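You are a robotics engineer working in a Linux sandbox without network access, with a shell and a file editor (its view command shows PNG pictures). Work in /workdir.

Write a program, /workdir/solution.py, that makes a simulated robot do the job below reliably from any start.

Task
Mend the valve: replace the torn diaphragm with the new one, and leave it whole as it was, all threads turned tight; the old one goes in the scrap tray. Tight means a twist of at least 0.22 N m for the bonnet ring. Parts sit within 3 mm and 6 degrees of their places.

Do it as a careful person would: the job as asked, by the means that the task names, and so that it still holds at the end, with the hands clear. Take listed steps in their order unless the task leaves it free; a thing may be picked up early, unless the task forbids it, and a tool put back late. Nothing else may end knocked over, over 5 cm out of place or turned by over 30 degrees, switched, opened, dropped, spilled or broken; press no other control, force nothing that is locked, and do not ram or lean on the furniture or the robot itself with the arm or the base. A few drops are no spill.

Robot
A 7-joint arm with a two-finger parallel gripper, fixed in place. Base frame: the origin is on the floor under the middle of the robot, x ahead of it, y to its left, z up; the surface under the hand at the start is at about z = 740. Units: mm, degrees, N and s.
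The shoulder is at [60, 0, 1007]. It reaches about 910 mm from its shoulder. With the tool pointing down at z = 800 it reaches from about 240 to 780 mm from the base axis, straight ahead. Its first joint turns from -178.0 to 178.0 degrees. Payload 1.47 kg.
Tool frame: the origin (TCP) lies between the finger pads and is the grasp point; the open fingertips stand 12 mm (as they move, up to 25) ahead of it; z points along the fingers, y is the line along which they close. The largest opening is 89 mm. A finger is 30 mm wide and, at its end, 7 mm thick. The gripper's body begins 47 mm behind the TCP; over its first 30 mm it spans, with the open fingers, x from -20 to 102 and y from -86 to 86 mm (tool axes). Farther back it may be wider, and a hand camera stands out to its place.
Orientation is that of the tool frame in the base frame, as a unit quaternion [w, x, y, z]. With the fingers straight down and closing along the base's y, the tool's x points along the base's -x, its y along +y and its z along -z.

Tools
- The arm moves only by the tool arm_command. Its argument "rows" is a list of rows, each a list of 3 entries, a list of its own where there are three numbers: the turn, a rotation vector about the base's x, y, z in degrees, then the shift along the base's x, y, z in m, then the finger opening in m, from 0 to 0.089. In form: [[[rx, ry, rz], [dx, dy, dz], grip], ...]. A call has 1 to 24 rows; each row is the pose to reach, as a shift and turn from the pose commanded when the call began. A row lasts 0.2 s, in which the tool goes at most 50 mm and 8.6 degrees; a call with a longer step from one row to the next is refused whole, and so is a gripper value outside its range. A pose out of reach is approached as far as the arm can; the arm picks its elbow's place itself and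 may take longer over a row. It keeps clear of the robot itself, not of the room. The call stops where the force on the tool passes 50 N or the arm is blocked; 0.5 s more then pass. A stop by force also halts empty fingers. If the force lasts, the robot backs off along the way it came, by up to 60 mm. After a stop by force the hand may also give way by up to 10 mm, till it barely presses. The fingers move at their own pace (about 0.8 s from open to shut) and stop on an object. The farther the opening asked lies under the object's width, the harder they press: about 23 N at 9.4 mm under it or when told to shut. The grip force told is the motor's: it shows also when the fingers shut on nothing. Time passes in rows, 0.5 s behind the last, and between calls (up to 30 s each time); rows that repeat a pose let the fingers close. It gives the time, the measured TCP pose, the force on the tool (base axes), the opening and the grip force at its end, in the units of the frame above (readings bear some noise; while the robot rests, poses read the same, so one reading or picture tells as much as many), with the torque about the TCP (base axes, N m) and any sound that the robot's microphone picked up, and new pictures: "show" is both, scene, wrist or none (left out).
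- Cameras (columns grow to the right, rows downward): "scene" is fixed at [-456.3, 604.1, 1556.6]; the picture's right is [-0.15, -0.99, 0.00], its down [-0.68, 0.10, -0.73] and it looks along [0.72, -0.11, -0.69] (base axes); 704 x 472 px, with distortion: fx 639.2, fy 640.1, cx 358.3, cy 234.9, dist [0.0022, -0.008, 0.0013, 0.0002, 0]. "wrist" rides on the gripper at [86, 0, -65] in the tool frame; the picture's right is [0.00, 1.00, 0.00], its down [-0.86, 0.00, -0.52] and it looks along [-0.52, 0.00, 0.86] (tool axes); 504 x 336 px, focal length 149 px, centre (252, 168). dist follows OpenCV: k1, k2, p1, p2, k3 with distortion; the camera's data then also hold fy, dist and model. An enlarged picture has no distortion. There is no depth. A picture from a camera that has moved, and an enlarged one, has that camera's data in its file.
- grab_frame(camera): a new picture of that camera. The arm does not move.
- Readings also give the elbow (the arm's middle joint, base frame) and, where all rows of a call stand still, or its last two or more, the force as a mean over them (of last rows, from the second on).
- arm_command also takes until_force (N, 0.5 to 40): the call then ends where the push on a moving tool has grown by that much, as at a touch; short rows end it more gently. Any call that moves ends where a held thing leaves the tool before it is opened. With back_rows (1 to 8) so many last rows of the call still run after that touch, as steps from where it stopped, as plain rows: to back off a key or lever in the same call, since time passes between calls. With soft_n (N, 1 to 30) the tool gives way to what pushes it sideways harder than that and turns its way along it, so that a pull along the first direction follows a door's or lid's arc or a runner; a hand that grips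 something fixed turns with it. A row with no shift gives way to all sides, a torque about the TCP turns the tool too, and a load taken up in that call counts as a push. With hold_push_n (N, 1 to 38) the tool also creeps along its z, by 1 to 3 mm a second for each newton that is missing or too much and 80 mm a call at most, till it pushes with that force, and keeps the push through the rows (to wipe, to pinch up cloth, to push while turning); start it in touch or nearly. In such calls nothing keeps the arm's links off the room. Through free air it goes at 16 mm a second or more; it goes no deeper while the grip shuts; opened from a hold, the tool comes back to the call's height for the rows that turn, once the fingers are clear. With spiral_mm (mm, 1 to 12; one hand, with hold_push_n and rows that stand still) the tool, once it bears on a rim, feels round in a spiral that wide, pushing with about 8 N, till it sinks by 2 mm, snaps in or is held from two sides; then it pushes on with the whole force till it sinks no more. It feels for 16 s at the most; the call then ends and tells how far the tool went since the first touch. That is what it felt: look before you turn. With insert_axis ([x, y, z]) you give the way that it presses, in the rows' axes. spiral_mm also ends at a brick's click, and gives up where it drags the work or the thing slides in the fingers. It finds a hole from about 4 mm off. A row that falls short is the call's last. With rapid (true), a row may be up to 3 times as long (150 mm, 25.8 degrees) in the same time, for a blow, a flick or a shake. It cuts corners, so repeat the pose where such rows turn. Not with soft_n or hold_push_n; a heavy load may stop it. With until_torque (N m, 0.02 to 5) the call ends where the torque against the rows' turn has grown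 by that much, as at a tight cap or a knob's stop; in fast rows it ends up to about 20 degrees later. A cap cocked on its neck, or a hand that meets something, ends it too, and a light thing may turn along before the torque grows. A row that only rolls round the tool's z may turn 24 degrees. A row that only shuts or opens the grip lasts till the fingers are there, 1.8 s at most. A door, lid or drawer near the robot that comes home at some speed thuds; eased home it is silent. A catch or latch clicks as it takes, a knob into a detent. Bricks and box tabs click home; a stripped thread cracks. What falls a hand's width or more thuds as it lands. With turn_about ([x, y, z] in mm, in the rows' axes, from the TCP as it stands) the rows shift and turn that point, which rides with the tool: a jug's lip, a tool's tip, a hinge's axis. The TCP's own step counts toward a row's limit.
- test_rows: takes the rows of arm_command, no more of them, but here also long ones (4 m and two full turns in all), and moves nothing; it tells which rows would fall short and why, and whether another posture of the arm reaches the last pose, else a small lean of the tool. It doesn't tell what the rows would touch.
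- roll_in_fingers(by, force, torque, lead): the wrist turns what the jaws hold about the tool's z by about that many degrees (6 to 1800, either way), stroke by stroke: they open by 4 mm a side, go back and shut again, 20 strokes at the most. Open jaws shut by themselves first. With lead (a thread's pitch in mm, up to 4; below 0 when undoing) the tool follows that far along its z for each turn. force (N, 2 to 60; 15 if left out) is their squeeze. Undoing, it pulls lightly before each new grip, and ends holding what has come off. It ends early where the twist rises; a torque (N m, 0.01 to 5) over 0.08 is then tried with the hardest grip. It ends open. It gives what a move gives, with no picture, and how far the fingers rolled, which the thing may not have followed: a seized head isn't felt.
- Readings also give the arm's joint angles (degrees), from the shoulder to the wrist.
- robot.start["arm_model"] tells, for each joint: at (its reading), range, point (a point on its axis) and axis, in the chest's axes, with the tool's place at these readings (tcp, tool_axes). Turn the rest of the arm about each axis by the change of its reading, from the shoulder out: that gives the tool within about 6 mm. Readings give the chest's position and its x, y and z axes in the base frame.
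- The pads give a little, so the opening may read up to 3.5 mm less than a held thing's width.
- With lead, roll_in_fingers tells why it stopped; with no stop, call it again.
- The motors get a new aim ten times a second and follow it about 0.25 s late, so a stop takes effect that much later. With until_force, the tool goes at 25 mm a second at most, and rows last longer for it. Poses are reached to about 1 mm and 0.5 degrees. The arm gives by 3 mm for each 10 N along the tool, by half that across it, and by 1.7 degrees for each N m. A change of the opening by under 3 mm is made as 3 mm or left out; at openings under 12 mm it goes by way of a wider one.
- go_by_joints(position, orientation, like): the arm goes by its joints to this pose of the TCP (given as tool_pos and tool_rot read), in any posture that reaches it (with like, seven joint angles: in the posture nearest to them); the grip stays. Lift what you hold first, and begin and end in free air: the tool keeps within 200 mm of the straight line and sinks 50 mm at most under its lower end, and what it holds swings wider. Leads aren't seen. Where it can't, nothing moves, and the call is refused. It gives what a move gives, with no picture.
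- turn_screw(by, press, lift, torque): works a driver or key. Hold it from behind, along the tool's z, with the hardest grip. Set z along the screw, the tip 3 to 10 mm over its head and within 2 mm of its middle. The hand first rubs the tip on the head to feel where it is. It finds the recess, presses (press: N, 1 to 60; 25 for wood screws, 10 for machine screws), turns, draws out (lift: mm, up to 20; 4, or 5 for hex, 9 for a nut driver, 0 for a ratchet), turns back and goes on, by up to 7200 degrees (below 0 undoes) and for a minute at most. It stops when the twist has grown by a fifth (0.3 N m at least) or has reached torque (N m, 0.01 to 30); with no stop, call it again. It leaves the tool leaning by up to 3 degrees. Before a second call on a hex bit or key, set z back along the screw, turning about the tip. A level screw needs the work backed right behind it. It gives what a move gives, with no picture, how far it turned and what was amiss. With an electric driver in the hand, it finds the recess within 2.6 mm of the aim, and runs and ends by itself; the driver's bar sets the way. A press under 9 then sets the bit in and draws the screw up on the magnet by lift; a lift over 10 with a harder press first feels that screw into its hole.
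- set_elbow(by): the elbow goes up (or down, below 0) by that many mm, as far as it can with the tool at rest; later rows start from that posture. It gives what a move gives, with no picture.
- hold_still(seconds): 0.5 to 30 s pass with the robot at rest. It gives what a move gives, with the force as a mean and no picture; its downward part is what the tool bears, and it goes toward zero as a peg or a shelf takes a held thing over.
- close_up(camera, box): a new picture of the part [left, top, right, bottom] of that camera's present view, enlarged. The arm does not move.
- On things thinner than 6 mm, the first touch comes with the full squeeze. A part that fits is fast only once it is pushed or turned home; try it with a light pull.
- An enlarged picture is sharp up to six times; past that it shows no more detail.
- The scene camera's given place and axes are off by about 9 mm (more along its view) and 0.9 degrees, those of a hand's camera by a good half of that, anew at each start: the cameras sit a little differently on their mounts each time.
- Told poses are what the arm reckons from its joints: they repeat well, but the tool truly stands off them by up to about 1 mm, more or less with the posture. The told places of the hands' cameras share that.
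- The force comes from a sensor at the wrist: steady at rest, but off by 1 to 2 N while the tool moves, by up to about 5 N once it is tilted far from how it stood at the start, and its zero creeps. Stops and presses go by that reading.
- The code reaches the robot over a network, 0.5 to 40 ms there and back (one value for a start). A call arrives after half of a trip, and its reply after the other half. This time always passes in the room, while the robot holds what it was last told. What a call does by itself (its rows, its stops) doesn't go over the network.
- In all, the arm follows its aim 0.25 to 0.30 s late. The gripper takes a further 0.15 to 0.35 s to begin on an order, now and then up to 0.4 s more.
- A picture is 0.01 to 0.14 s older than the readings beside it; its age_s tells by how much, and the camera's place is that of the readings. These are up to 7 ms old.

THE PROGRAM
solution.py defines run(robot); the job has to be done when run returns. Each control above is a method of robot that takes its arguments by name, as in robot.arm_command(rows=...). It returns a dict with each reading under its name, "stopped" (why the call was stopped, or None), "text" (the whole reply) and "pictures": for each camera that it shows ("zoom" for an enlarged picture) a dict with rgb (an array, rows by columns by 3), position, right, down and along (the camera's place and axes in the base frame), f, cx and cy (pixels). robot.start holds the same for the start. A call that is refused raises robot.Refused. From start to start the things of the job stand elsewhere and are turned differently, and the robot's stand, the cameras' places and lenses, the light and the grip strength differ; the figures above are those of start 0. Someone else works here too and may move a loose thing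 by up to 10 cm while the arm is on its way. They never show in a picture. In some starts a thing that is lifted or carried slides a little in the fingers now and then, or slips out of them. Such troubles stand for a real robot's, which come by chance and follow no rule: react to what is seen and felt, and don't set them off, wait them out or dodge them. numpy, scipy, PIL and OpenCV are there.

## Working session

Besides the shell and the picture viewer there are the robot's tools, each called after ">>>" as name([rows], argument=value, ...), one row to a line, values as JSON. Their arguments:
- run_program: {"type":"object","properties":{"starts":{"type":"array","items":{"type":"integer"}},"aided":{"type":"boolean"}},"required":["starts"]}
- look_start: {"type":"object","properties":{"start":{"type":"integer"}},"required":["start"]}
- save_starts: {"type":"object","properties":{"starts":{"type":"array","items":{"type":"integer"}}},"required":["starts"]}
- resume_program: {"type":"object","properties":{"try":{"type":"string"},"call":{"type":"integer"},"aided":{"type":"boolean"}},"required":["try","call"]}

Start 0 reads:
time: 0.0
tool_pos: [346.5, 217.7, 1117.1]
tool_rot: [0.001, -0.001, 1.0, 0.0]
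force: [-0.2, 0.0, 0.1]
torque: [0.0, -0.03, 0.0]
grip_width: 88.8
gripper_force: 0.1
joint angles: [51.1, -22.5, -10.6, 114.0, -4.1, 88.2, -138.7]
elbow: [27.2, -56.1, 1297.0]
chest position: [0.2, 0.0, 1007.2]
chest axes: [[1.0, -0.0002, 0.0], [0.0002, 1.0, 0.0], [0.0, 0.0, 1.0]]
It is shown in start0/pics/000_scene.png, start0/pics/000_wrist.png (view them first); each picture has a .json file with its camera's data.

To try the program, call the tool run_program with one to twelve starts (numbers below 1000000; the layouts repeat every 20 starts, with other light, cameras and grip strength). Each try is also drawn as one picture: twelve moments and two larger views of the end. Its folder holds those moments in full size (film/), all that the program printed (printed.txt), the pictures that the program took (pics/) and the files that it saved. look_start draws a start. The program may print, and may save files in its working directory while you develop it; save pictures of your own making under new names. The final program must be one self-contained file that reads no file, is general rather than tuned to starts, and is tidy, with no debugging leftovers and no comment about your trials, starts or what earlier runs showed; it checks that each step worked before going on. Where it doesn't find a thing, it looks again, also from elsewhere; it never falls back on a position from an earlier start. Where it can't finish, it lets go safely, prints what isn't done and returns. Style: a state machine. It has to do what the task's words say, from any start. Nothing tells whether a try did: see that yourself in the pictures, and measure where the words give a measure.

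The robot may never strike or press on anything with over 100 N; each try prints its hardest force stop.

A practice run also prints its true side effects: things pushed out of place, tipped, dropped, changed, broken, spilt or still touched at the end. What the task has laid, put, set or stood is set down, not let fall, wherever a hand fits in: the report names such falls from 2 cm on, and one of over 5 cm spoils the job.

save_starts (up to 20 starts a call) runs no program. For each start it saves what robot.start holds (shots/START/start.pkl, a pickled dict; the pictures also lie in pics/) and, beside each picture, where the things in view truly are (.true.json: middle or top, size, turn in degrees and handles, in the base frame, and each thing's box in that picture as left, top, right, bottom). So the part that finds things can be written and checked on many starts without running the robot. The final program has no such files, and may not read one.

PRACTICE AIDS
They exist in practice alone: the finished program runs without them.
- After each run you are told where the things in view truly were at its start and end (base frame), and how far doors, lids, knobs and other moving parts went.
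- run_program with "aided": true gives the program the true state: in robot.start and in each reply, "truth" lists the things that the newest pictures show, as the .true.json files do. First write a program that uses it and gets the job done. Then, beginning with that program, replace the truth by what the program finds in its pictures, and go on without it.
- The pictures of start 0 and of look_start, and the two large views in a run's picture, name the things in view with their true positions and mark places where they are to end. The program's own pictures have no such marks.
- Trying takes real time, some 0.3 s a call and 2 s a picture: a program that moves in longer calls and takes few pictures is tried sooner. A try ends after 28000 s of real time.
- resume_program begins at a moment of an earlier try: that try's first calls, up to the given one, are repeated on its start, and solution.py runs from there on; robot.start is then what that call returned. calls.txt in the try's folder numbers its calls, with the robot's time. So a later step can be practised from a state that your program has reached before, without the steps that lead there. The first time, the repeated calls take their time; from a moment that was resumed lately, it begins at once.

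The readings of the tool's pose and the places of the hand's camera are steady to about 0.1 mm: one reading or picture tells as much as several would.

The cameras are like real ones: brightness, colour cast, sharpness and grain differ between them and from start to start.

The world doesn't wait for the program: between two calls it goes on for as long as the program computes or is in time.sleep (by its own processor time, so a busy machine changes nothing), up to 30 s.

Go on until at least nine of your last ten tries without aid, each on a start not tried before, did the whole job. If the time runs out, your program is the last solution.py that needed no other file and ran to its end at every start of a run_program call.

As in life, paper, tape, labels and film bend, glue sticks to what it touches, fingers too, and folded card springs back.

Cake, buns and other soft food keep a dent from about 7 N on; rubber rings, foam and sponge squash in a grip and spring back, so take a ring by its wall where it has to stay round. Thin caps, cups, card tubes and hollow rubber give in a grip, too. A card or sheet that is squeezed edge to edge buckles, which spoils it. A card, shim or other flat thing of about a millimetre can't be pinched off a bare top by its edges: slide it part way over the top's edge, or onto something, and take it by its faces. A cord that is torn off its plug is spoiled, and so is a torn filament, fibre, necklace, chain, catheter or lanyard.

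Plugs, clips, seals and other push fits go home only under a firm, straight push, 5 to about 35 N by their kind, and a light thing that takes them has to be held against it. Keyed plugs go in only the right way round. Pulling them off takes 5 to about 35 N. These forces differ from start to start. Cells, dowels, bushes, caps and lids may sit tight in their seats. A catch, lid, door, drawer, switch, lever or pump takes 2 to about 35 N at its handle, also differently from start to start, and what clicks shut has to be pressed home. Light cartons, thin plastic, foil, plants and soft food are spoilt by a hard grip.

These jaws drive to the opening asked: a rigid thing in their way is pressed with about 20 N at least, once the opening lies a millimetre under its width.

```bash
cd /workdir; ls -laR . | head -50; cat start0/pics/*.json; nproc; free -g; python3 -c "import cv2, numpy, scipy; print(cv2.__version__, numpy.__version__, scipy.__version__)"
```

```text
.:
total 16
drwxr-xr-x  4 agent agent 4096 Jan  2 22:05 .
drwxr-xr-x 22 root  root  4096 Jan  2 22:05 ..
drwxr-xr-x  2 agent agent 4096 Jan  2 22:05 pics
drwxr-xr-x  3 agent agent 4096 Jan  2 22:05 start0

./pics:
total 8
drwxr-xr-x 2 agent agent 4096 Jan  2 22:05 .
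drwxr-xr-x 4 agent agent 4096 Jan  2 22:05 ..

./start0:
total 12
drwxr-xr-x 3 agent agent 4096 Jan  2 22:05 .
drwxr-xr-x 4 agent agent 4096 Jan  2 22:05 ..
drwxr-xr-x 2 agent agent 4096 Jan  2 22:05 pics

./start0/pics:
total 704
drwxr-xr-x 2 agent agent   4096 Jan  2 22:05 .
drwxr-xr-x 3 agent agent   4096 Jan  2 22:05 ..
-rw-r--r-- 1 agent agent    275 Jan  1  1970 000_scene.json
-rw-r--r-- 1 agent agent 455347 Jan  1  1970 000_scene.png
-rw-r--r-- 1 agent agent    193 Jan  1  1970 000_wrist.json
-rw-r--r-- 1 agent agent 243513 Jan  1  1970 000_wrist.png
{"position": [-456.3, 604.1, 1556.6], "right": [-0.1512, -0.9885, 0.0], "down": [-0.6792, 0.1039, -0.7265], "along": [0.7182, -0.1099, -0.6871], "f": 639.2, "cx": 358.3, "cy": 234.9, "fy": 640.1, "dist": [0.0022, -0.008, 0.0013, 0.0002, 0], "model": "radial", "age_s": 0.083}{"position": [259.9, 217.1, 1183.0], "right": [-0.0029, 1.0, 0.0003], "down": [0.8556, 0.0023, 0.5177], "along": [0.5177, 0.0018, -0.8556], "f": 148.6, "cx": 252.0, "cy": 168.0, "age_s": 0.039}2
               total        used        free      shared  buff/cache   available
Mem:               3           0           3           0           0           3
Swap:              0           0           0
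4.12.0 2.3.5 1.16.1
```

View /workdir/start0/pics/000_scene.png

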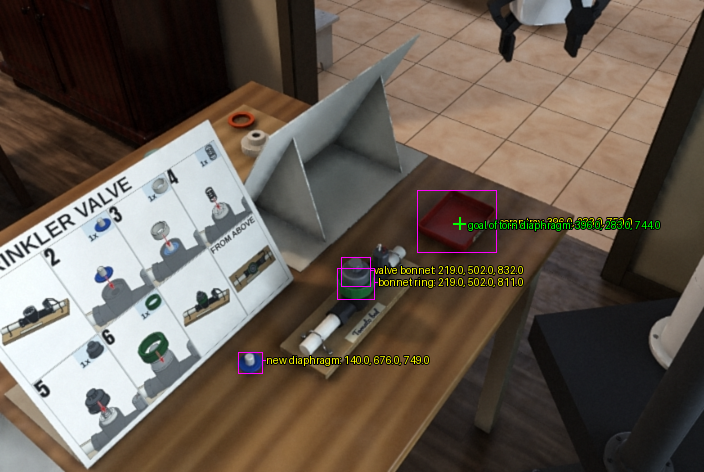

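View /workdir/start0/pics/000_wrist.png

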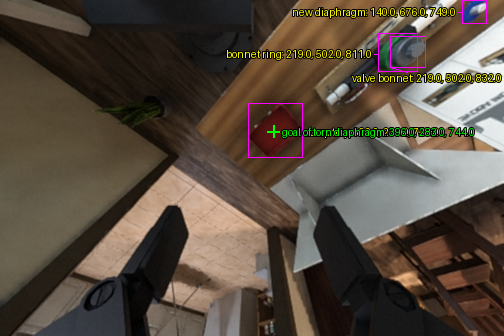

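>>> save_starts(starts=[0,1,2,3,4,5,6,7,8,9,10,11,12,13,14,15,16,17,18,19])

```text
shots/0: start.pkl, pics/000_scene.true.json, pics/000_wrist.true.json
shots/1: start.pkl, pics/000_scene.true.json, pics/000_wrist.true.json
shots/2: start.pkl, pics/000_scene.true.json, pics/000_wrist.true.json
shots/3: start.pkl, pics/000_scene.true.json, pics/000_wrist.true.json
shots/4: start.pkl, pics/000_scene.true.json, pics/000_wrist.true.json
shots/5: start.pkl, pics/000_scene.true.json, pics/000_wrist.true.json
shots/6: start.pkl, pics/000_scene.true.json, pics/000_wrist.true.json
shots/7: start.pkl, pics/000_scene.true.json, pics/000_wrist.true.json
shots/8: start.pkl, pics/000_scene.true.json, pics/000_wrist.true.json
shots/9: start.pkl, pics/000_scene.true.json, pics/000_wrist.true.json
shots/10: start.pkl, pics/000_scene.true.json, pics/000_wrist.true.json
shots/11: start.pkl, pics/000_scene.true.json, pics/000_wrist.true.json
shots/12: start.pkl, pics/000_scene.true.json, pics/000_wrist.true.json
shots/13: start.pkl, pics/000_scene.true.json, pics/000_wrist.true.json
shots/14: start.pkl, pics/000_scene.true.json, pics/000_wrist.true.json
shots/15: start.pkl, pics/000_scene.true.json, pics/000_wrist.true.json
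shots/16: start.pkl, pics/000_scene.true.json, pics/000_wrist.true.json
shots/17: start.pkl, pics/000_scene.true.json, pics/000_wrist.true.json
shots/18: start.pkl, pics/000_scene.true.json, pics/000_wrist.true.json
shots/19: start.pkl, pics/000_scene.true.json, pics/000_wrist.true.json
```

>>> look_start(start=1)

```text
time: 0.0
tool_pos: [-105.5, 421.0, 1066.2]
tool_rot: [0.0, -0.001, 1.0, 0.0]
force: [-0.1, -0.1, 0.0]
torque: [0.02, -0.02, 0.0]
grip_width: 88.8
gripper_force: 0.0
joint angles: [108.3, -5.3, 3.0, 106.5, 0.3, 78.7, -68.9]
elbow: [50.1, 22.9, 1304.1]
chest position: [-0.1, 0.0, 1006.9]
chest axes: [[1.0, -0.0002, 0.0], [0.0002, 1.0, 0.0], [0.0, 0.0, 1.0]]
pictures: runs/002_start1/pics/000_scene.png, runs/002_start1/pics/000_wrist.png
```

```bash
cd /workdir; cat shots/0/pics/*.true.json; echo; python3 -c "
import pickle
d=pickle.load(open('shots/0/start.pkl','rb'))
for k,v in d.items():
    if k=='pictures':
        for c,p in v.items():
            print(c,{a:(b if a!='rgb' else b.shape) for a,b in p.items()})
    else: print(k,v)
"
```

```text
{"time_s": 0.0, "things": [{"name": "new diaphragm", "centre": [140.0, 676.0, 749.0], "size": [36.0, 36.0, 18.0], "yaw": -110.0, "tilt": 0, "foot_top_z": [740.0, 758.0], "box": [238, 352, 262, 373]}, {"name": "valve bonnet", "centre": [219.0, 502.0, 832.0], "size": [49.0, 49.0, 40.0], "yaw": -45.0, "tilt": 0, "foot_top_z": [812.0, 852.0], "box": [341, 257, 370, 286]}, {"name": "bonnet ring", "centre": [219.0, 502.0, 811.0], "size": [58.0, 58.0, 21.0], "yaw": -45.0, "tilt": 0, "foot_top_z": [800.0, 821.0], "box": [337, 268, 374, 299]}, {"name": "scrap tray", "top": [396.0, 283.0, 744.0], "size": [120.0, 90.0], "yaw": -45.0}, {"name": "scrap tray", "centre": [396.0, 283.0, 750.0], "size": [130.0, 100.0, 20.0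], "yaw": -45.0, "tilt": 0, "foot_top_z": [740.0, 760.0], "box": [417, 190, 496, 252]}]}{"time_s": 0.0, "things": [{"name": "new diaphragm", "centre": [140.0, 676.0, 749.0], "size": [36.0, 36.0, 18.0], "yaw": -110.0, "tilt": 0, "foot_top_z": [740.0, 758.0], "box": [462, 0, 486, 23]}, {"name": "valve bonnet", "centre": [219.0, 502.0, 832.0], "size": [49.0, 49.0, 40.0], "yaw": -45.0, "tilt": 0, "foot_top_z": [812.0, 852.0], "box": [390, 36, 425, 67]}, {"name": "bonnet ring", "centre": [219.0, 502.0, 811.0], "size": [58.0, 58.0, 21.0], "yaw": -45.0, "tilt": 0, "foot_top_z": [800.0, 821.0], "box": [378, 33, 417, 71]}, {"name": "scrap tray", "top": [396.0, 283.0, 744.0], "size": [120.0, 90.0], "yaw": -45.0}, {"name": "scrap tray", "centre": [396.0, 283.0, 750.0], "size": [130.0, 100.0, 20.0], "yaw": -45.0, "tilt": 0, "foot_top_z": [740.0, 760.0], "box": [248, 103, 302, 157]}]}
stopped None
text time: 0.0
tool_pos: [346.5, 217.7, 1117.1]
tool_rot: [0.001, -0.001, 1.0, 0.0]
force: [-0.2, 0.0, 0.1]
torque: [0.0, -0.03, 0.0]
grip_width: 88.8
gripper_force: 0.1
joint angles: [51.1, -22.5, -10.6, 114.0, -4.1, 88.2, -138.7]
elbow: [27.2, -56.1, 1297.0]
chest position: [0.2, 0.0, 1007.2]
chest axes: [[1.0, -0.0002, 0.0], [0.0002, 1.0, 0.0], [0.0, 0.0, 1.0]]
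time 0.0
tool_pos [346.5, 217.7, 1117.1]
tool_rot [0.001, -0.001, 1.0, 0.0]
force [-0.2, 0.0, 0.1]
torque [0.0, -0.03, 0.0]
grip_width 88.8
gripper_force 0.1
joint angles [51.1, -22.5, -10.6, 114.0, -4.1, 88.2, -138.7]
elbow [27.2, -56.1, 1297.0]
chest position [0.2, 0.0, 1007.2]
chest axes [[1.0, -0.0002, 0.0], [0.0002, 1.0, 0.0], [0.0, 0.0, 1.0]]
scene {'position': array([-456.3,  604.1, 1556.6]), 'right': array([-0.1512, -0.9885,  0.    ]), 'down': array([-0.6792,  0.1039, -0.7265]), 'along': array([ 0.7182, -0.1099, -0.6871]), 'f': 639.2, 'cx': 358.3, 'cy': 234.9, 'fy': 640.1, 'dist': array([ 0.0022, -0.008 ,  0.0013,  0.0002,  0.    ]), 'model': 'radial', 'age_s': 0.083, 'rgb': (472, 704, 3)}
wrist {'position': array([ 259.9,  217.1, 1183. ]), 'right': array([-2.9e-03,  1.0e+00,  3.0e-04]), 'down': array([0.8556, 0.0023, 0.5177]), 'along': array([ 0.5177,  0.0018, -0.8556]), 'f': 148.6, 'cx': 252.0, 'cy': 168.0, 'age_s': 0.039, 'rgb': (336, 504, 3)}
arm_model {'at': [51.09, -22.52, -10.62, 113.97, -4.1, 88.16, -138.74], 'range': [[-175.0, 175.0], [-116.0, 118.0], [-175.0, 175.0], [-3.0, 181.0], [-175.0, 175.0], [-95.0, 178.0], [-175.0, 175.0]], 'point': [[60.0, 0.0, 0.0], [60.0, 0.0, 0.0], [-10.5, -87.3, 270.7], [27.0, -56.3, 290.4], [289.2, 167.5, 357.0], [289.2, 167.5, 357.0], [346.4, 217.8, 260.0]], 'axis': [[0.0, 0.0, 1.0], [-0.7781, 0.6281, 0.0], [-0.2406, -0.298, 0.9238], [-0.6579, 0.7498, 0.0706], [0.7499, 0.6609, -0.0314], [-0.6612, 0.7502, -0.001], [0.0012, -0.0002, -1.0]], 'slides': [False, False, False, False, False, False, False], 'tcp': [346.6, 217.7, 110.2], 'tool_axes': [[-1.0, -0.0022, -0.0012], [-0.0022, 1.0, -0.0002], [0.0012, -0.0002, -1.0]]}
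```

View /workdir/runs/002_start1/pics/000_scene.png

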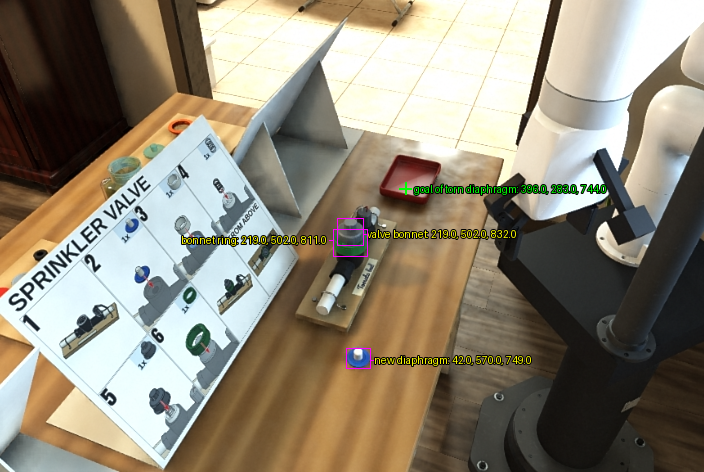

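```bash
cd /workdir; cat > mont.py <<'E'
import pickle,json,numpy as np,cv2
ims=[];ws=[]
for s in range(20):
    d=pickle.load(open(f'shots/{s}/start.pkl','rb'))
    t=json.load(open(f'shots/{s}/pics/000_scene.true.json'))
    print(s,d['tool_pos'],d['joint angles'],d['pictures']['scene']['position'],d['pictures']['wrist']['f'],d['chest position'])
    for x in t['things']:
        if 'centre' in x: print('    ',x['name'],x['centre'],x['size'],x['yaw'])
    ims.append(d['pictures']['scene']['rgb']);ws.append(d['pictures']['wrist']['rgb'])
for k in range(0,20,4):
    m=np.vstack([np.hstack(ims[k:k+2]),np.hstack(ims[k+2:k+4])])
    cv2.imwrite(f'pics/m{k//4}.png',m[:,:,::-1])
m=np.vstack([np.hstack(ws[k:k+4]) for k in range(0,20,4)])
cv2.imwrite('pics/mw.png',m[:,:,::-1])
E
python3 mont.py
```

```text
0 [346.5, 217.7, 1117.1] [51.1, -22.5, -10.6, 114.0, -4.1, 88.2, -138.7] [-456.3  604.1 1556.6] 148.6 [0.2, 0.0, 1007.2]
     new diaphragm [140.0, 676.0, 749.0] [36.0, 36.0, 18.0] -110.0
     valve bonnet [219.0, 502.0, 832.0] [49.0, 49.0, 40.0] -45.0
     bonnet ring [219.0, 502.0, 811.0] [58.0, 58.0, 21.0] -45.0
     scrap tray [396.0, 283.0, 750.0] [130.0, 100.0, 20.0] -45.0
1 [-105.5, 421.0, 1066.2] [108.3, -5.3, 3.0, 106.5, 0.3, 78.7, -68.9] [-449.8  801.4 1494.9] 148.6 [-0.1, 0.0, 1006.9]
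     new diaphragm [42.0, 570.0, 749.0] [36.0, 36.0, 18.0] 137.0
     valve bonnet [219.0, 502.0, 832.0] [49.0, 49.0, 40.0] -45.0
     bonnet ring [219.0, 502.0, 811.0] [58.0, 58.0, 21.0] -45.0
2 [376.2, 308.1, 1125.2] [44.5, -6.2, -0.2, 97.8, 0.0, 88.3, -135.7] [-107.3 1292.2 1570.7] 148.6 [0.0, -0.2, 1007.0]
     new diaphragm [367.0, 418.0, 749.0] [36.0, 36.0, 18.0] -71.0
     valve bonnet [510.0, 300.0, 832.0] [49.0, 49.0, 40.0] -90.0
     bonnet ring [510.0, 300.0, 811.0] [58.0, 58.0, 21.0] -90.0
3 [-57.7, 485.6, 1131.1] [103.1, 6.0, 0.6, 82.7, -0.1, 91.3, -76.2] [-522.2  815.6 1436.8] 148.6 [-0.2, -0.1, 1007.1]
     new diaphragm [55.0, 596.0, 749.0] [36.0, 36.0, 18.0] -5.0
     valve bonnet [219.0, 502.0, 832.0] [49.0, 49.0, 40.0] -45.0
     bonnet ring [219.0, 502.0, 811.0] [58.0, 58.0, 21.0] -45.0
     scrap tray [133.0, 438.0, 750.0] [130.0, 100.0, 20.0] -35.0
4 [413.4, 221.9, 1074.8] [73.9, -15.4, -36.2, 111.8, -9.2, 80.7, -139.8] [  48.2  733.6 1556.3] 148.6 [-0.0, 0.0, 1007.1]
     new diaphragm [374.0, 229.0, 749.0] [36.0, 36.0, 18.0] 129.0
     valve bonnet [460.0, 150.0, 832.0] [49.0, 49.0, 40.0] -90.0
     bonnet ring [460.0, 150.0, 811.0] [58.0, 58.0, 21.0] -90.0
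     valve leaflet [679.0, 370.0, 873.0] [420.0, 193.0, 265.0] -90.0
5 [-81.0, 524.1, 1083.7] [104.9, 13.4, 0.2, 81.1, 0.0, 85.4, -75.0] [ 231.6 -297.7 1434.5] 148.6 [-0.1, 0.0, 1007.0]
     new diaphragm [73.0, 535.0, 749.0] [36.0, 36.0, 18.0] 8.0
     valve bonnet [255.0, 537.0, 832.0] [49.0, 49.0, 40.0] -45.0
     bonnet ring [255.0, 537.0, 811.0] [58.0, 58.0, 21.0] -45.0
6 [367.3, 387.9, 1105.7] [50.8, 3.9, 0.8, 89.5, -0.1, 86.6, -128.4] [ 111.7  901.5 1560.1] 148.6 [-0.0, -0.1, 1006.9]
     new diaphragm [398.0, 498.0, 749.0] [36.0, 36.0, 18.0] 156.0
     valve bonnet [460.0, 300.0, 832.0] [49.0, 49.0, 40.0] -90.0
     bonnet ring [460.0, 300.0, 811.0] [58.0, 58.0, 21.0] -90.0
7 [364.1, 390.9, 1124.7] [52.0, 4.8, 0.1, 85.3, 0.0, 90.0, -127.9] [-572.   536.9 1597.8] 148.6 [0.1, 0.0, 1007.2]
     new diaphragm [101.0, 509.0, 749.0] [36.0, 36.0, 18.0] -73.0
     valve bonnet [113.0, 608.0, 832.0] [49.0, 49.0, 40.0] -45.0
     bonnet ring [113.0, 608.0, 811.0] [58.0, 58.0, 21.0] -45.0
     pickling jar leaflet [425.0, 609.0, 873.0] [420.0, 193.0, 265.0] 135.0
     scrap tray [290.0, 389.0, 750.0] [130.0, 100.0, 20.0] -45.0
8 [391.8, 5.8, 1049.0] [82.1, -60.1, -48.8, 126.5, -41.4, 99.4, -135.6] [   9.   625.8 1660.1] 148.6 [0.1, 0.1, 1007.0]
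     new diaphragm [372.0, 434.0, 749.0] [36.0, 36.0, 18.0] 76.0
     valve bonnet [510.0, 200.0, 832.0] [49.0, 49.0, 40.0] -90.0
     bonnet ring [510.0, 200.0, 811.0] [58.0, 58.0, 21.0] -90.0
     scrap tray [480.0, -80.0, 750.0] [130.0, 100.0, 20.0] -90.0
     pickling jar leaflet [731.0, -20.0, 873.0] [420.0, 193.0, 265.0] 90.0
9 [415.3, 300.4, 1062.3] [40.0, -2.8, 0.2, 104.4, 0.0, 78.4, -139.7] [-528.   474.  1397.8] 148.6 [0.0, -0.0, 1006.9]
     new diaphragm [194.0, 544.0, 749.0] [36.0, 36.0, 18.0] 152.0
     valve bonnet [325.0, 537.0, 832.0] [49.0, 49.0, 40.0] -45.0
     bonnet ring [325.0, 537.0, 811.0] [58.0, 58.0, 21.0] -45.0
     scrap tray [502.0, 318.0, 750.0] [130.0, 100.0, 20.0] -45.0
     pickling jar leaflet [637.0, 538.0, 873.0] [420.0, 193.0, 265.0] 135.0
10 [421.5, 327.9, 1032.6] [40.0, 1.8, 2.3, 104.1, -0.1, 74.2, -137.7] [-366.2 1048.3 1583.1] 148.6 [0.0, 0.0, 1006.9]
     new diaphragm [536.0, 510.0, 749.0] [36.0, 36.0, 18.0] -169.0
     valve bonnet [460.0, 300.0, 832.0] [49.0, 49.0, 40.0] -90.0
     bonnet ring [460.0, 300.0, 811.0] [58.0, 58.0, 21.0] -90.0
     valve leaflet [679.0, 520.0, 873.0] [420.0, 193.0, 265.0] -90.0
     scrap tray [430.0, 20.0, 750.0] [130.0, 100.0, 20.0] -90.0
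     pickling jar leaflet [681.0, 80.0, 873.0] [420.0, 193.0, 265.0] 90.0
11 [413.9, 337.2, 1068.8] [41.9, 1.9, 1.8, 98.0, -0.1, 80.1, -136.4] [-435.4  646.4 1590.5] 148.6 [-0.0, -0.2, 1006.9]
     new diaphragm [137.0, 374.0, 749.0] [36.0, 36.0, 18.0] 57.0
     valve bonnet [255.0, 467.0, 832.0] [49.0, 49.0, 40.0] -45.0
     bonnet ring [255.0, 467.0, 811.0] [58.0, 58.0, 21.0] -45.0
     pickling jar leaflet [567.0, 468.0, 873.0] [420.0, 193.0, 265.0] 135.0
     scrap tray [431.0, 247.0, 750.0] [130.0, 100.0, 20.0] -45.0
12 [145.1, 490.0, 1108.7] [80.0, 4.5, 0.2, 88.3, 0.0, 87.2, -99.9] [-741.2  468.7 1874.1] 148.6 [-0.0, 0.0, 1006.6]
     new diaphragm [9.0, 556.0, 749.0] [36.0, 36.0, 18.0] 116.0
     valve bonnet [184.0, 537.0, 832.0] [49.0, 49.0, 40.0] -45.0
     bonnet ring [184.0, 537.0, 811.0] [58.0, 58.0, 21.0] -45.0
     valve leaflet [169.0, 832.0, 873.0] [420.0, 193.0, 265.0] -46.0
13 [302.6, 327.5, 1068.4] [52.3, -13.9, 1.0, 114.9, 0.2, 79.0, -126.8] [ -40.7  910.3 1911.9] 148.6 [0.0, -0.2, 1007.1]
     new diaphragm [327.0, 209.0, 749.0] [36.0, 36.0, 18.0] -58.0
     valve bonnet [460.0, 200.0, 832.0] [49.0, 49.0, 40.0] -90.0
     bonnet ring [460.0, 200.0, 811.0] [58.0, 58.0, 21.0] -90.0
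     valve leaflet [657.0, 417.0, 873.0] [420.0, 193.0, 265.0] -90.0
14 [388.0, 252.0, 1071.2] [41.2, -12.7, -3.2, 113.2, -0.7, 79.5, -141.8] [ 181.9  999.4 1501.9] 148.6 [-0.1, 0.1, 1007.0]
     new diaphragm [473.0, 503.0, 749.0] [36.0, 36.0, 18.0] -53.0
     valve bonnet [560.0, 350.0, 832.0] [49.0, 49.0, 40.0] -90.0
     bonnet ring [560.0, 350.0, 811.0] [58.0, 58.0, 21.0] -90.0
     scrap tray [530.0, 70.0, 750.0] [130.0, 100.0, 20.0] -90.0
15 [213.0, 416.1, 1137.5] [68.8, -5.3, 1.0, 94.8, 0.1, 90.4, -110.3] [-506.8  919.7 1459.8] 148.6 [-0.0, 0.2, 1007.0]
     new diaphragm [-11.0, 706.0, 749.0] [36.0, 36.0, 18.0] -102.0
     valve bonnet [149.0, 573.0, 832.0] [49.0, 49.0, 40.0] -45.0
     bonnet ring [149.0, 573.0, 811.0] [58.0, 58.0, 21.0] -45.0
     scrap tray [325.0, 353.0, 750.0] [130.0, 100.0, 20.0] -45.0
     pickling jar leaflet [461.0, 574.0, 873.0] [420.0, 193.0, 265.0] 135.0
16 [-22.6, 397.8, 1055.7] [101.7, -14.2, 0.0, 117.2, 0.0, 76.9, -78.3] [-485.8  688.3 1445. ] 148.6 [-0.0, -0.0, 1007.0]
     new diaphragm [178.0, 472.0, 749.0] [36.0, 36.0, 18.0] -26.0
     valve bonnet [290.0, 502.0, 832.0] [49.0, 49.0, 40.0] -45.0
     bonnet ring [290.0, 502.0, 811.0] [58.0, 58.0, 21.0] -45.0
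17 [72.0, 414.2, 1097.8] [87.9, -12.1, 0.4, 108.3, 0.1, 83.9, -91.7] [-470.2  697.4 1518.7] 148.6 [-0.0, -0.1, 1007.0]
     new diaphragm [25.0, 651.0, 749.0] [36.0, 36.0, 18.0] -43.0
     valve bonnet [255.0, 537.0, 832.0] [49.0, 49.0, 40.0] -45.0
     bonnet ring [255.0, 537.0, 811.0] [58.0, 58.0, 21.0] -45.0
18 [473.9, -189.0, 1083.2] [-28.1, -4.6, 3.4, 102.9, 0.3, 81.7, 155.3] [ -21.3 1197.9 1635. ] 148.6 [0.1, 0.1, 1007.2]
     new diaphragm [536.0, 247.0, 749.0] [36.0, 36.0, 18.0] 132.0
     valve bonnet [460.0, 250.0, 832.0] [49.0, 49.0, 40.0] -90.0
     bonnet ring [460.0, 250.0, 811.0] [58.0, 58.0, 21.0] -90.0
     scrap tray [430.0, -30.0, 750.0] [130.0, 100.0, 20.0] -90.0
     pickling jar leaflet [681.0, 30.0, 873.0] [420.0, 193.0, 265.0] 90.0
19 [19.1, 464.3, 1042.7] [94.3, -2.6, 0.8, 107.4, 0.0, 75.1, -84.9] [ 464.6 -178.1 1509.2] 148.6 [0.1, -0.0, 1006.9]
     new diaphragm [64.0, 536.0, 749.0] [36.0, 36.0, 18.0] -82.0
     valve bonnet [255.0, 537.0, 832.0] [49.0, 49.0, 40.0] -45.0
     bonnet ring [255.0, 537.0, 811.0] [58.0, 58.0, 21.0] -45.0
```

View /workdir/pics/m0.png

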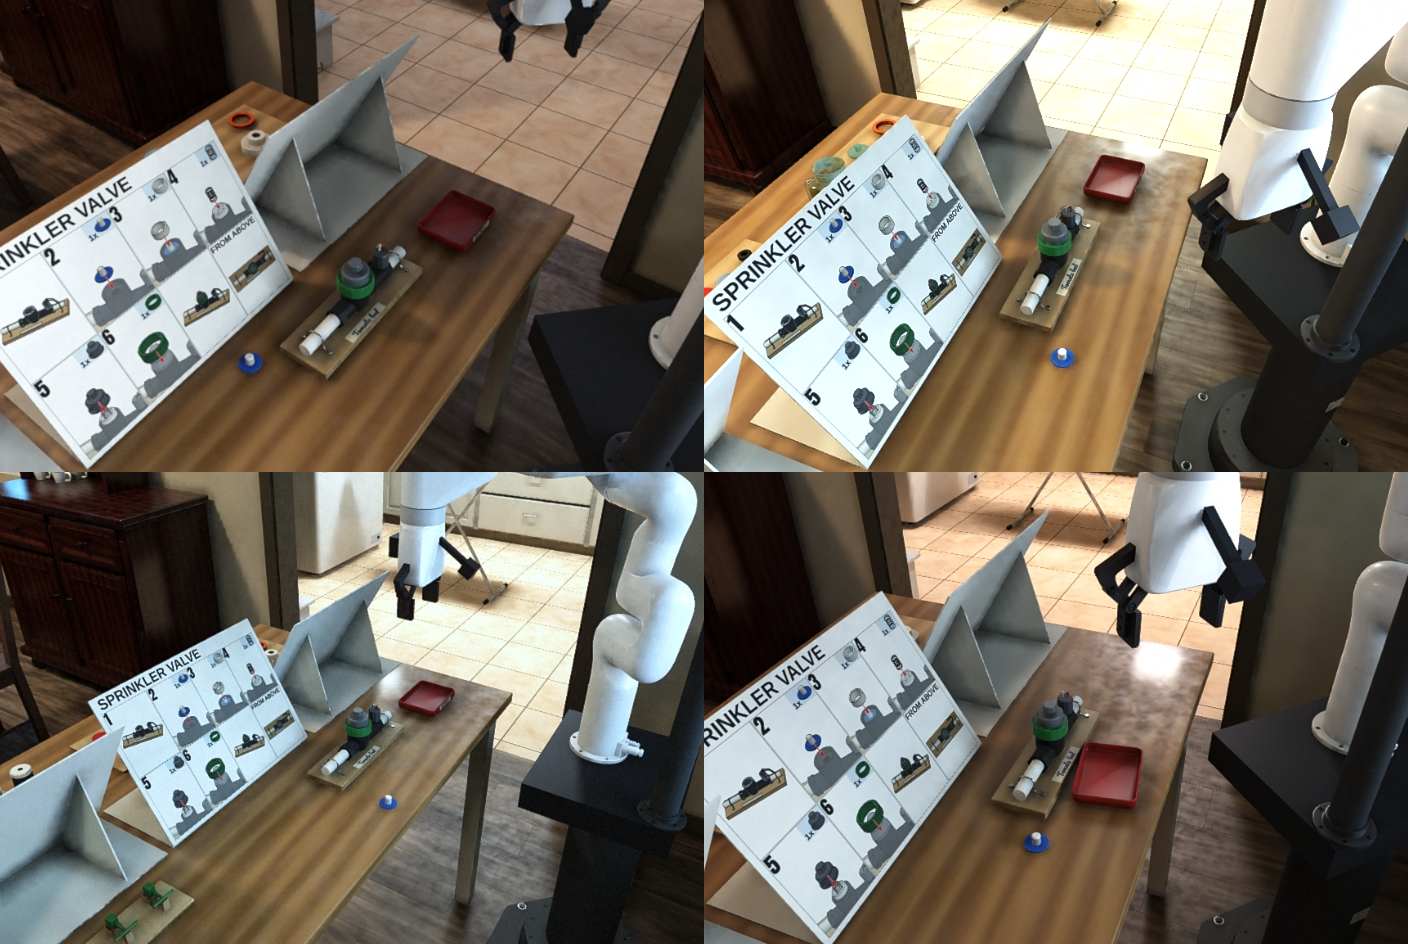

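View /workdir/pics/m1.png

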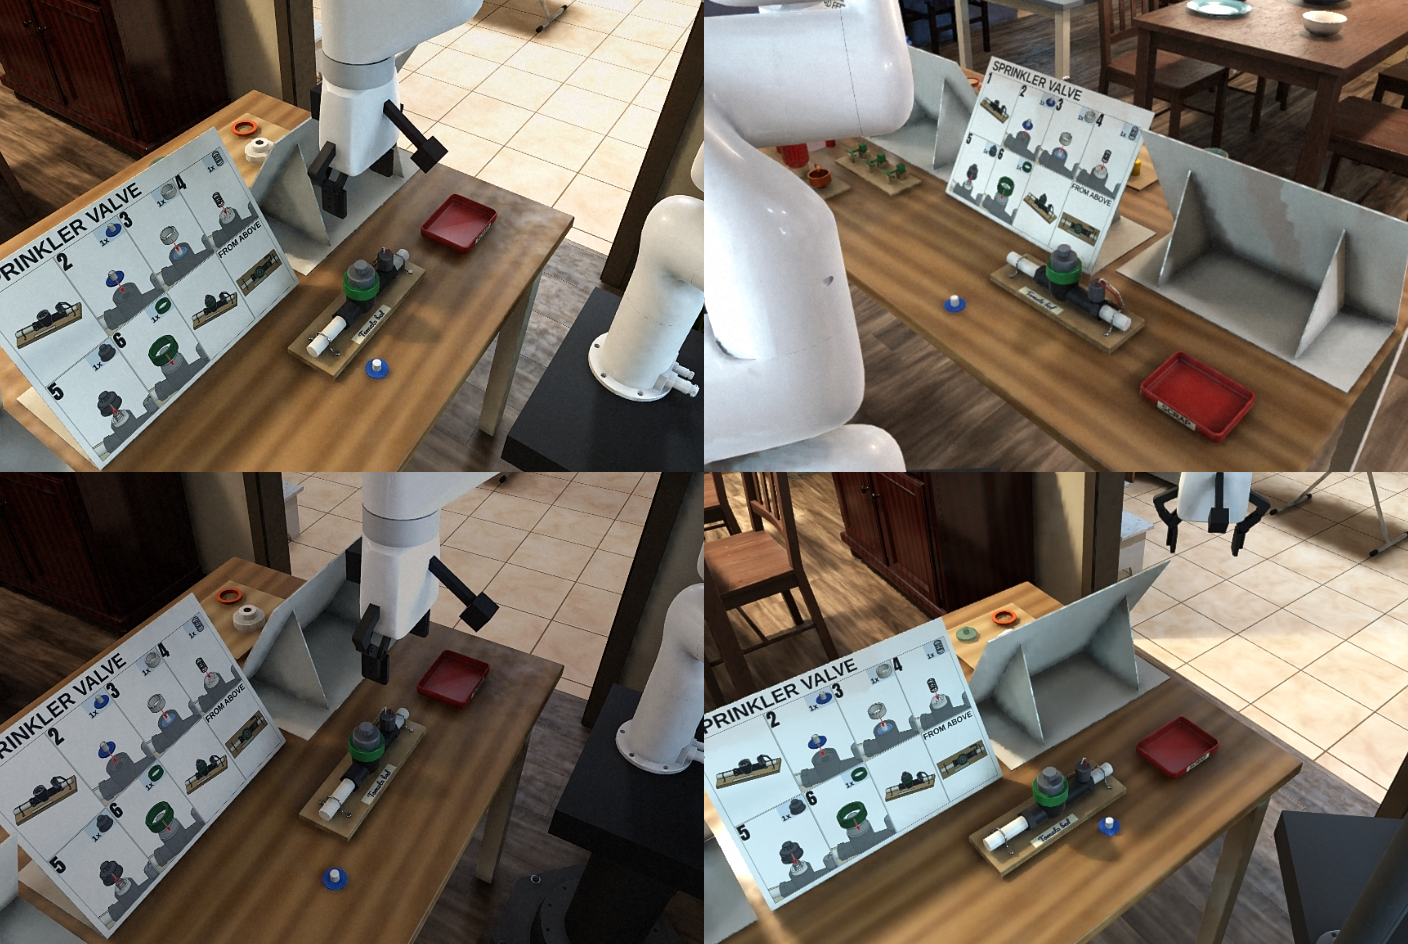

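View /workdir/pics/m2.png

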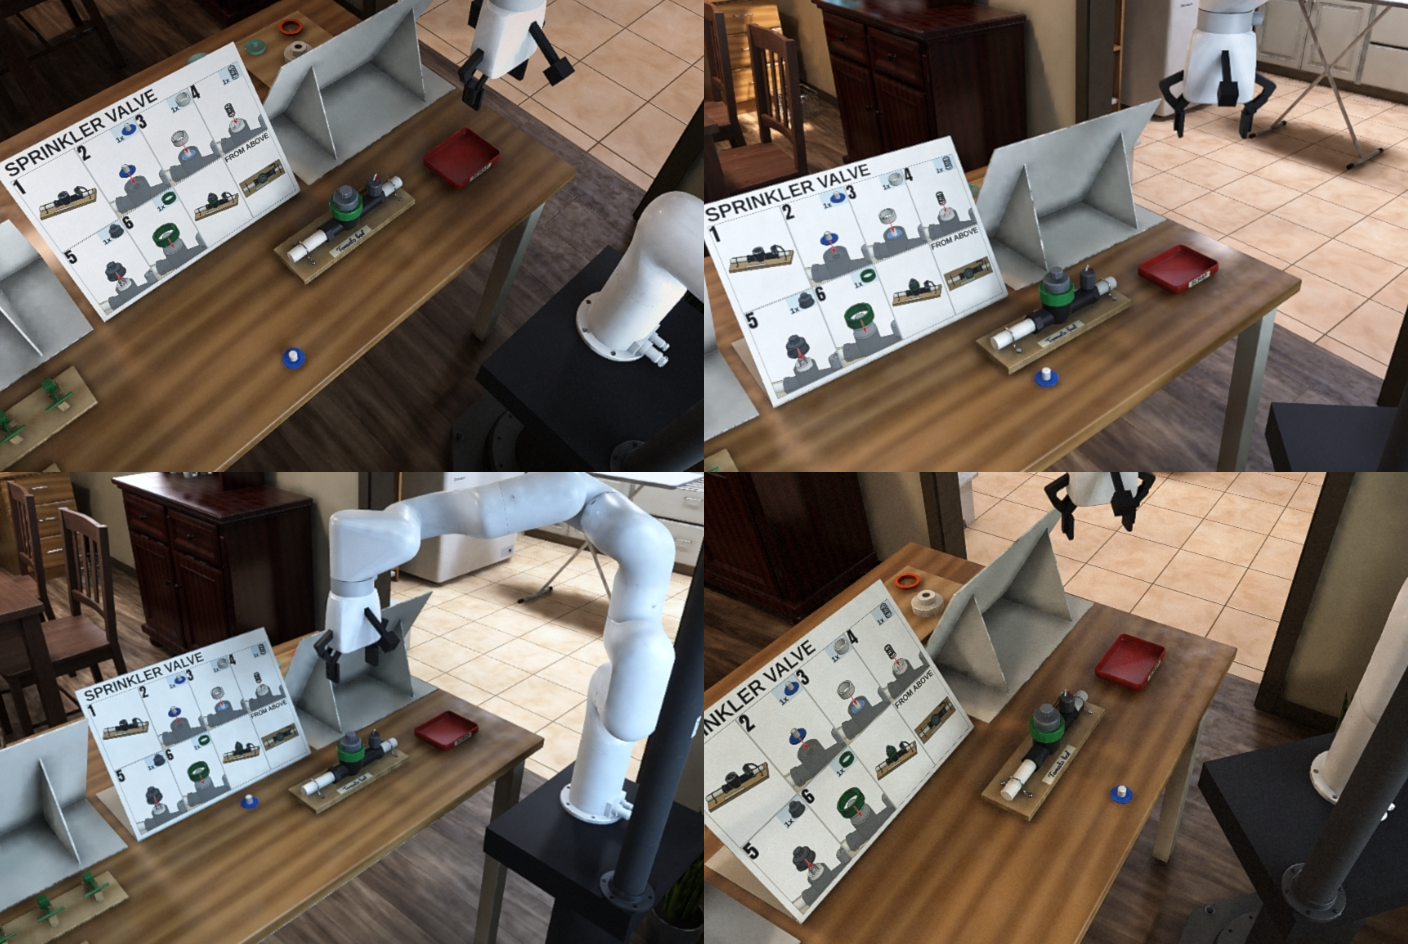

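View /workdir/pics/m3.png

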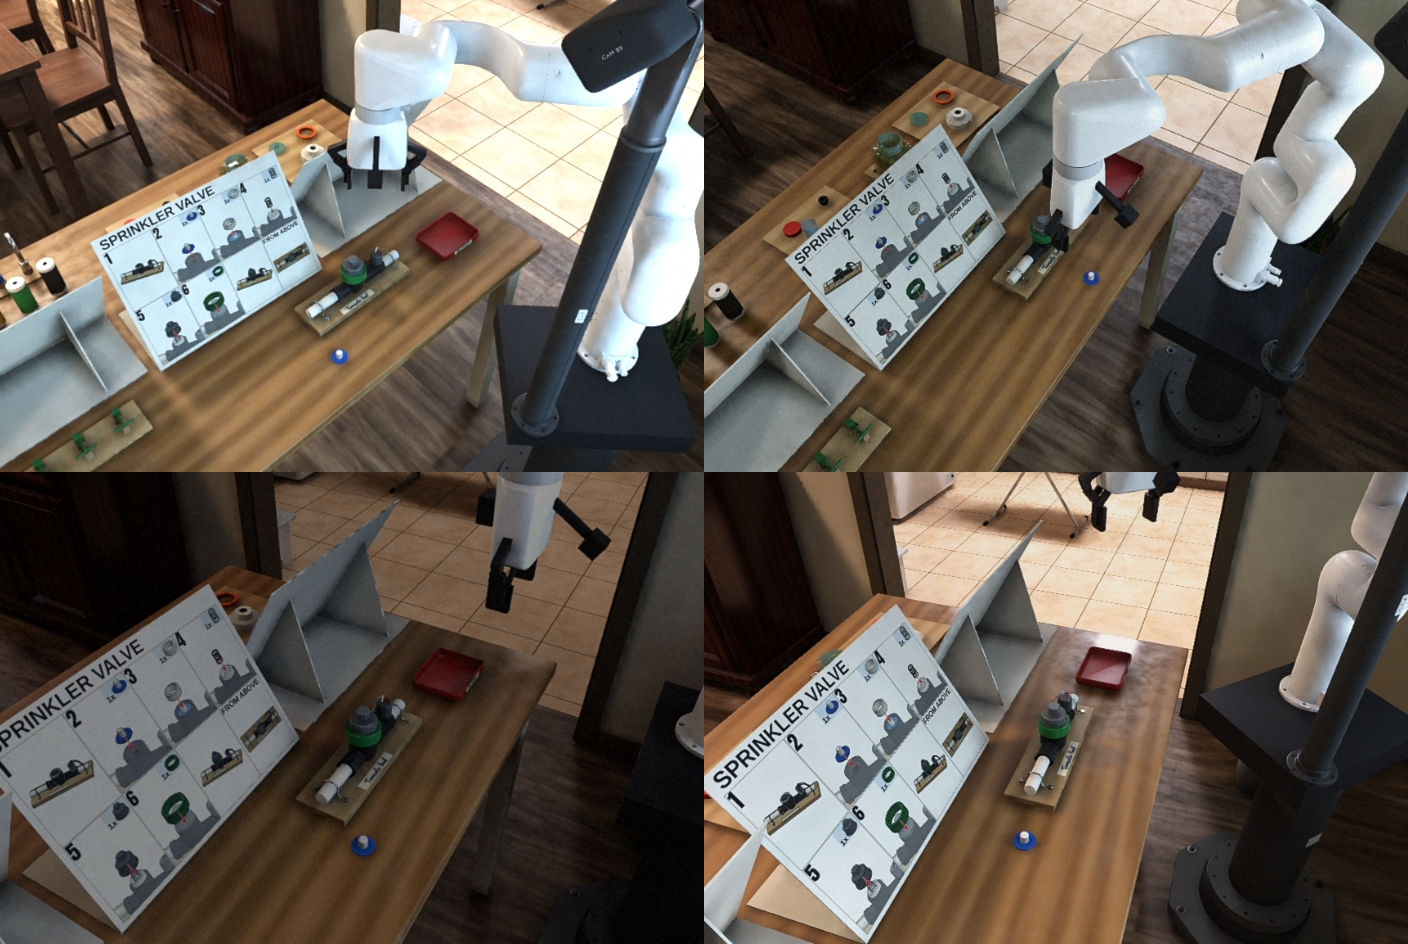

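View /workdir/pics/m4.png

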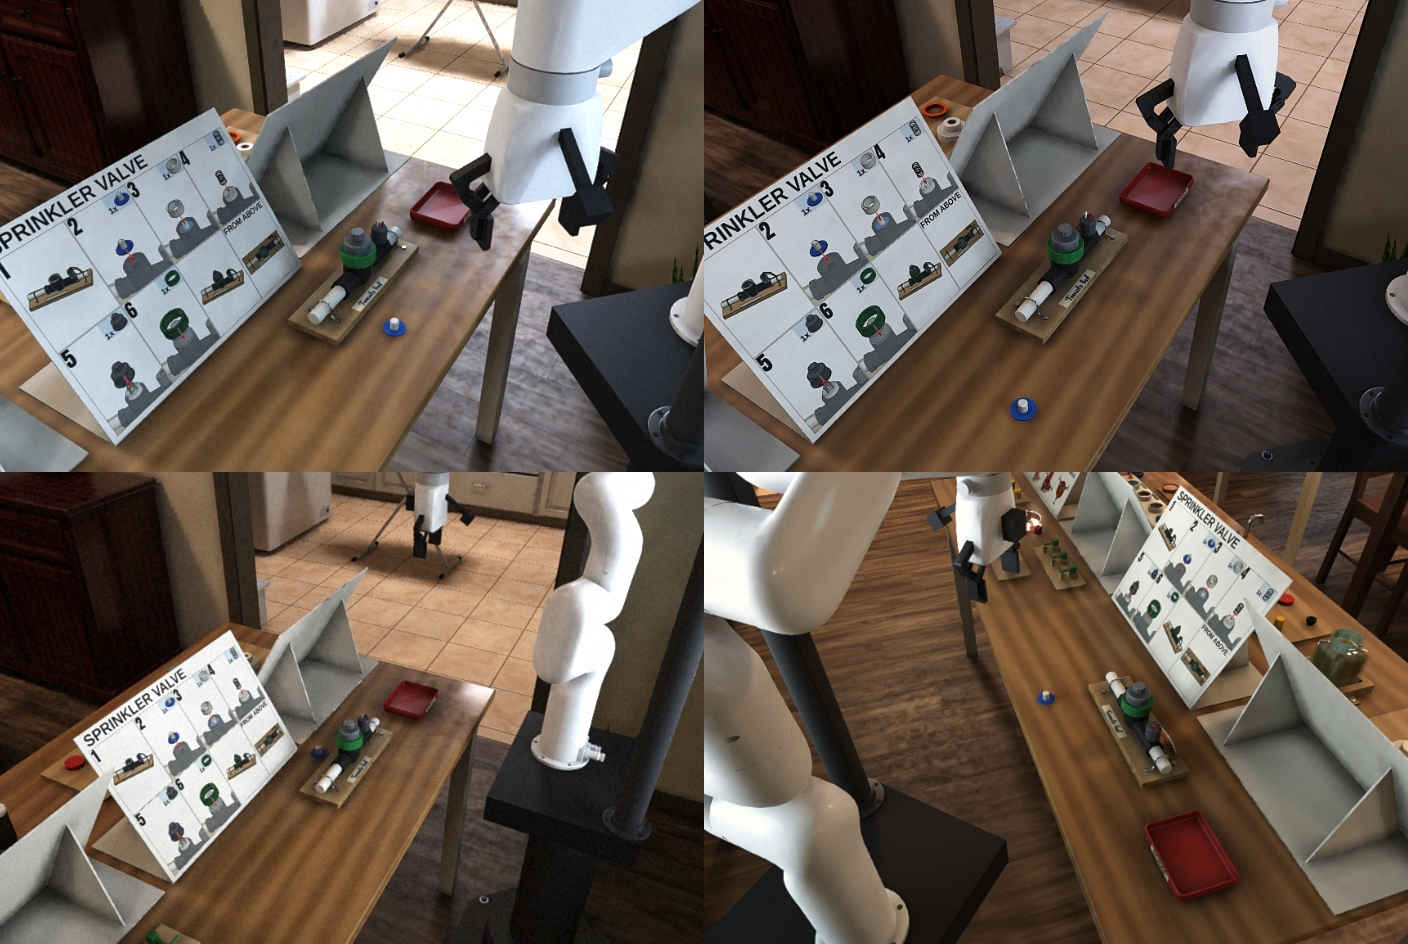

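```bash
cd /workdir; cat > lib0.py <<'E'
import numpy as np, cv2, json, pickle
from scipy.spatial.transform import Rotation as Rot
def q2R(q): return Rot.from_quat([q[1],q[2],q[3],q[0]])
def down(yaw):
    # yaw 0: tool x along -x
    return Rot.from_euler('z',yaw,degrees=True)*Rot.from_matrix(np.diag([-1.,1,-1]))
class Arm:
    def __init__(s,robot):
        s.r=robot; s.last=robot.start
        s.p=np.array(robot.start['tool_pos'],float); s.R=q2R(robot.start['tool_rot']); s.g=robot.start['grip_width']
        s.g=min(s.g,89)
    def move(s,p=None,R=None,g=None,step=40,rstep=8,hold=0,**kw):
        p=s.p if p is None else np.array(p,float); R=s.R if R is None else R
        if g is not None: s.g=g
        while True:
            d=p-s.p; rv=(R*s.R.inv()).as_rotvec(degrees=True)
            n=max(1,int(np.ceil(max(np.linalg.norm(d)/step,np.linalg.norm(rv)/rstep))))
            m=min(n,24-hold)
            rows=[[list(rv*(i+1)/n),list(d*(i+1)/n/1000),s.g/1000] for i in range(m)]
            if m==n: rows+= [rows[-1]]*hold
            o=s.r.arm_command(rows=rows,**kw); s.last=o
            if o['stopped']:
                s.p=np.array(o['tool_pos'],float); s.R=q2R(o['tool_rot']); return o
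            s.p=s.p+d*m/n; s.R=Rot.from_rotvec(rv*m/n,degrees=True)*s.R
            if m==n: return o
def proj(c,P):
    d=np.array(P,float)-c['position']; z=d@c['along']
    return np.array([c['cx']+c['f']*(d@c['right'])/z, c['cy']+c.get('fy',c['f'])*(d@c['down'])/z])
def save(name,c):
    cv2.imwrite(name+'.png',np.asarray(c['rgb'])[:,:,::-1]); pickle.dump(c,open(name+'.pkl','wb'))
E
cat lib0.py > solution.py; cat >> solution.py <<'E'
def run(robot):
    print(robot.start['truth'])
    for i,b in enumerate([[40,160,160,280],[90,170,210,290],[130,130,250,250],[50,320,170,440],[110,280,230,400],[170,220,290,340],[300,230,420,350]]):
        o=robot.close_up(camera='scene',box=b)
        save(f'z{i}',o['pictures']['zoom'])
    print(o['text'])
    a=Arm(robot)
    V=np.array([460,150,0.])
    o=a.move([460,150,950],down(0),show='both')
    print(o['text'])
    o=a.move([460,150,890],down(0),show='both')
    print(o['text'])
    o=robot.close_up(camera='wrist',box=[192,100,312,220]);save('w0',o['pictures']['zoom'])
    print({k:(v if k!='rgb' else v.shape) for k,v in o['pictures']['zoom'].items()})
    o=a.move([400,150,890],down(0),show='both')
    o=robot.close_up(camera='wrist',box=[192,140,312,260]);save('w1',o['pictures']['zoom'])
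    print(o['truth'])
E
```

```text
(no output)
```

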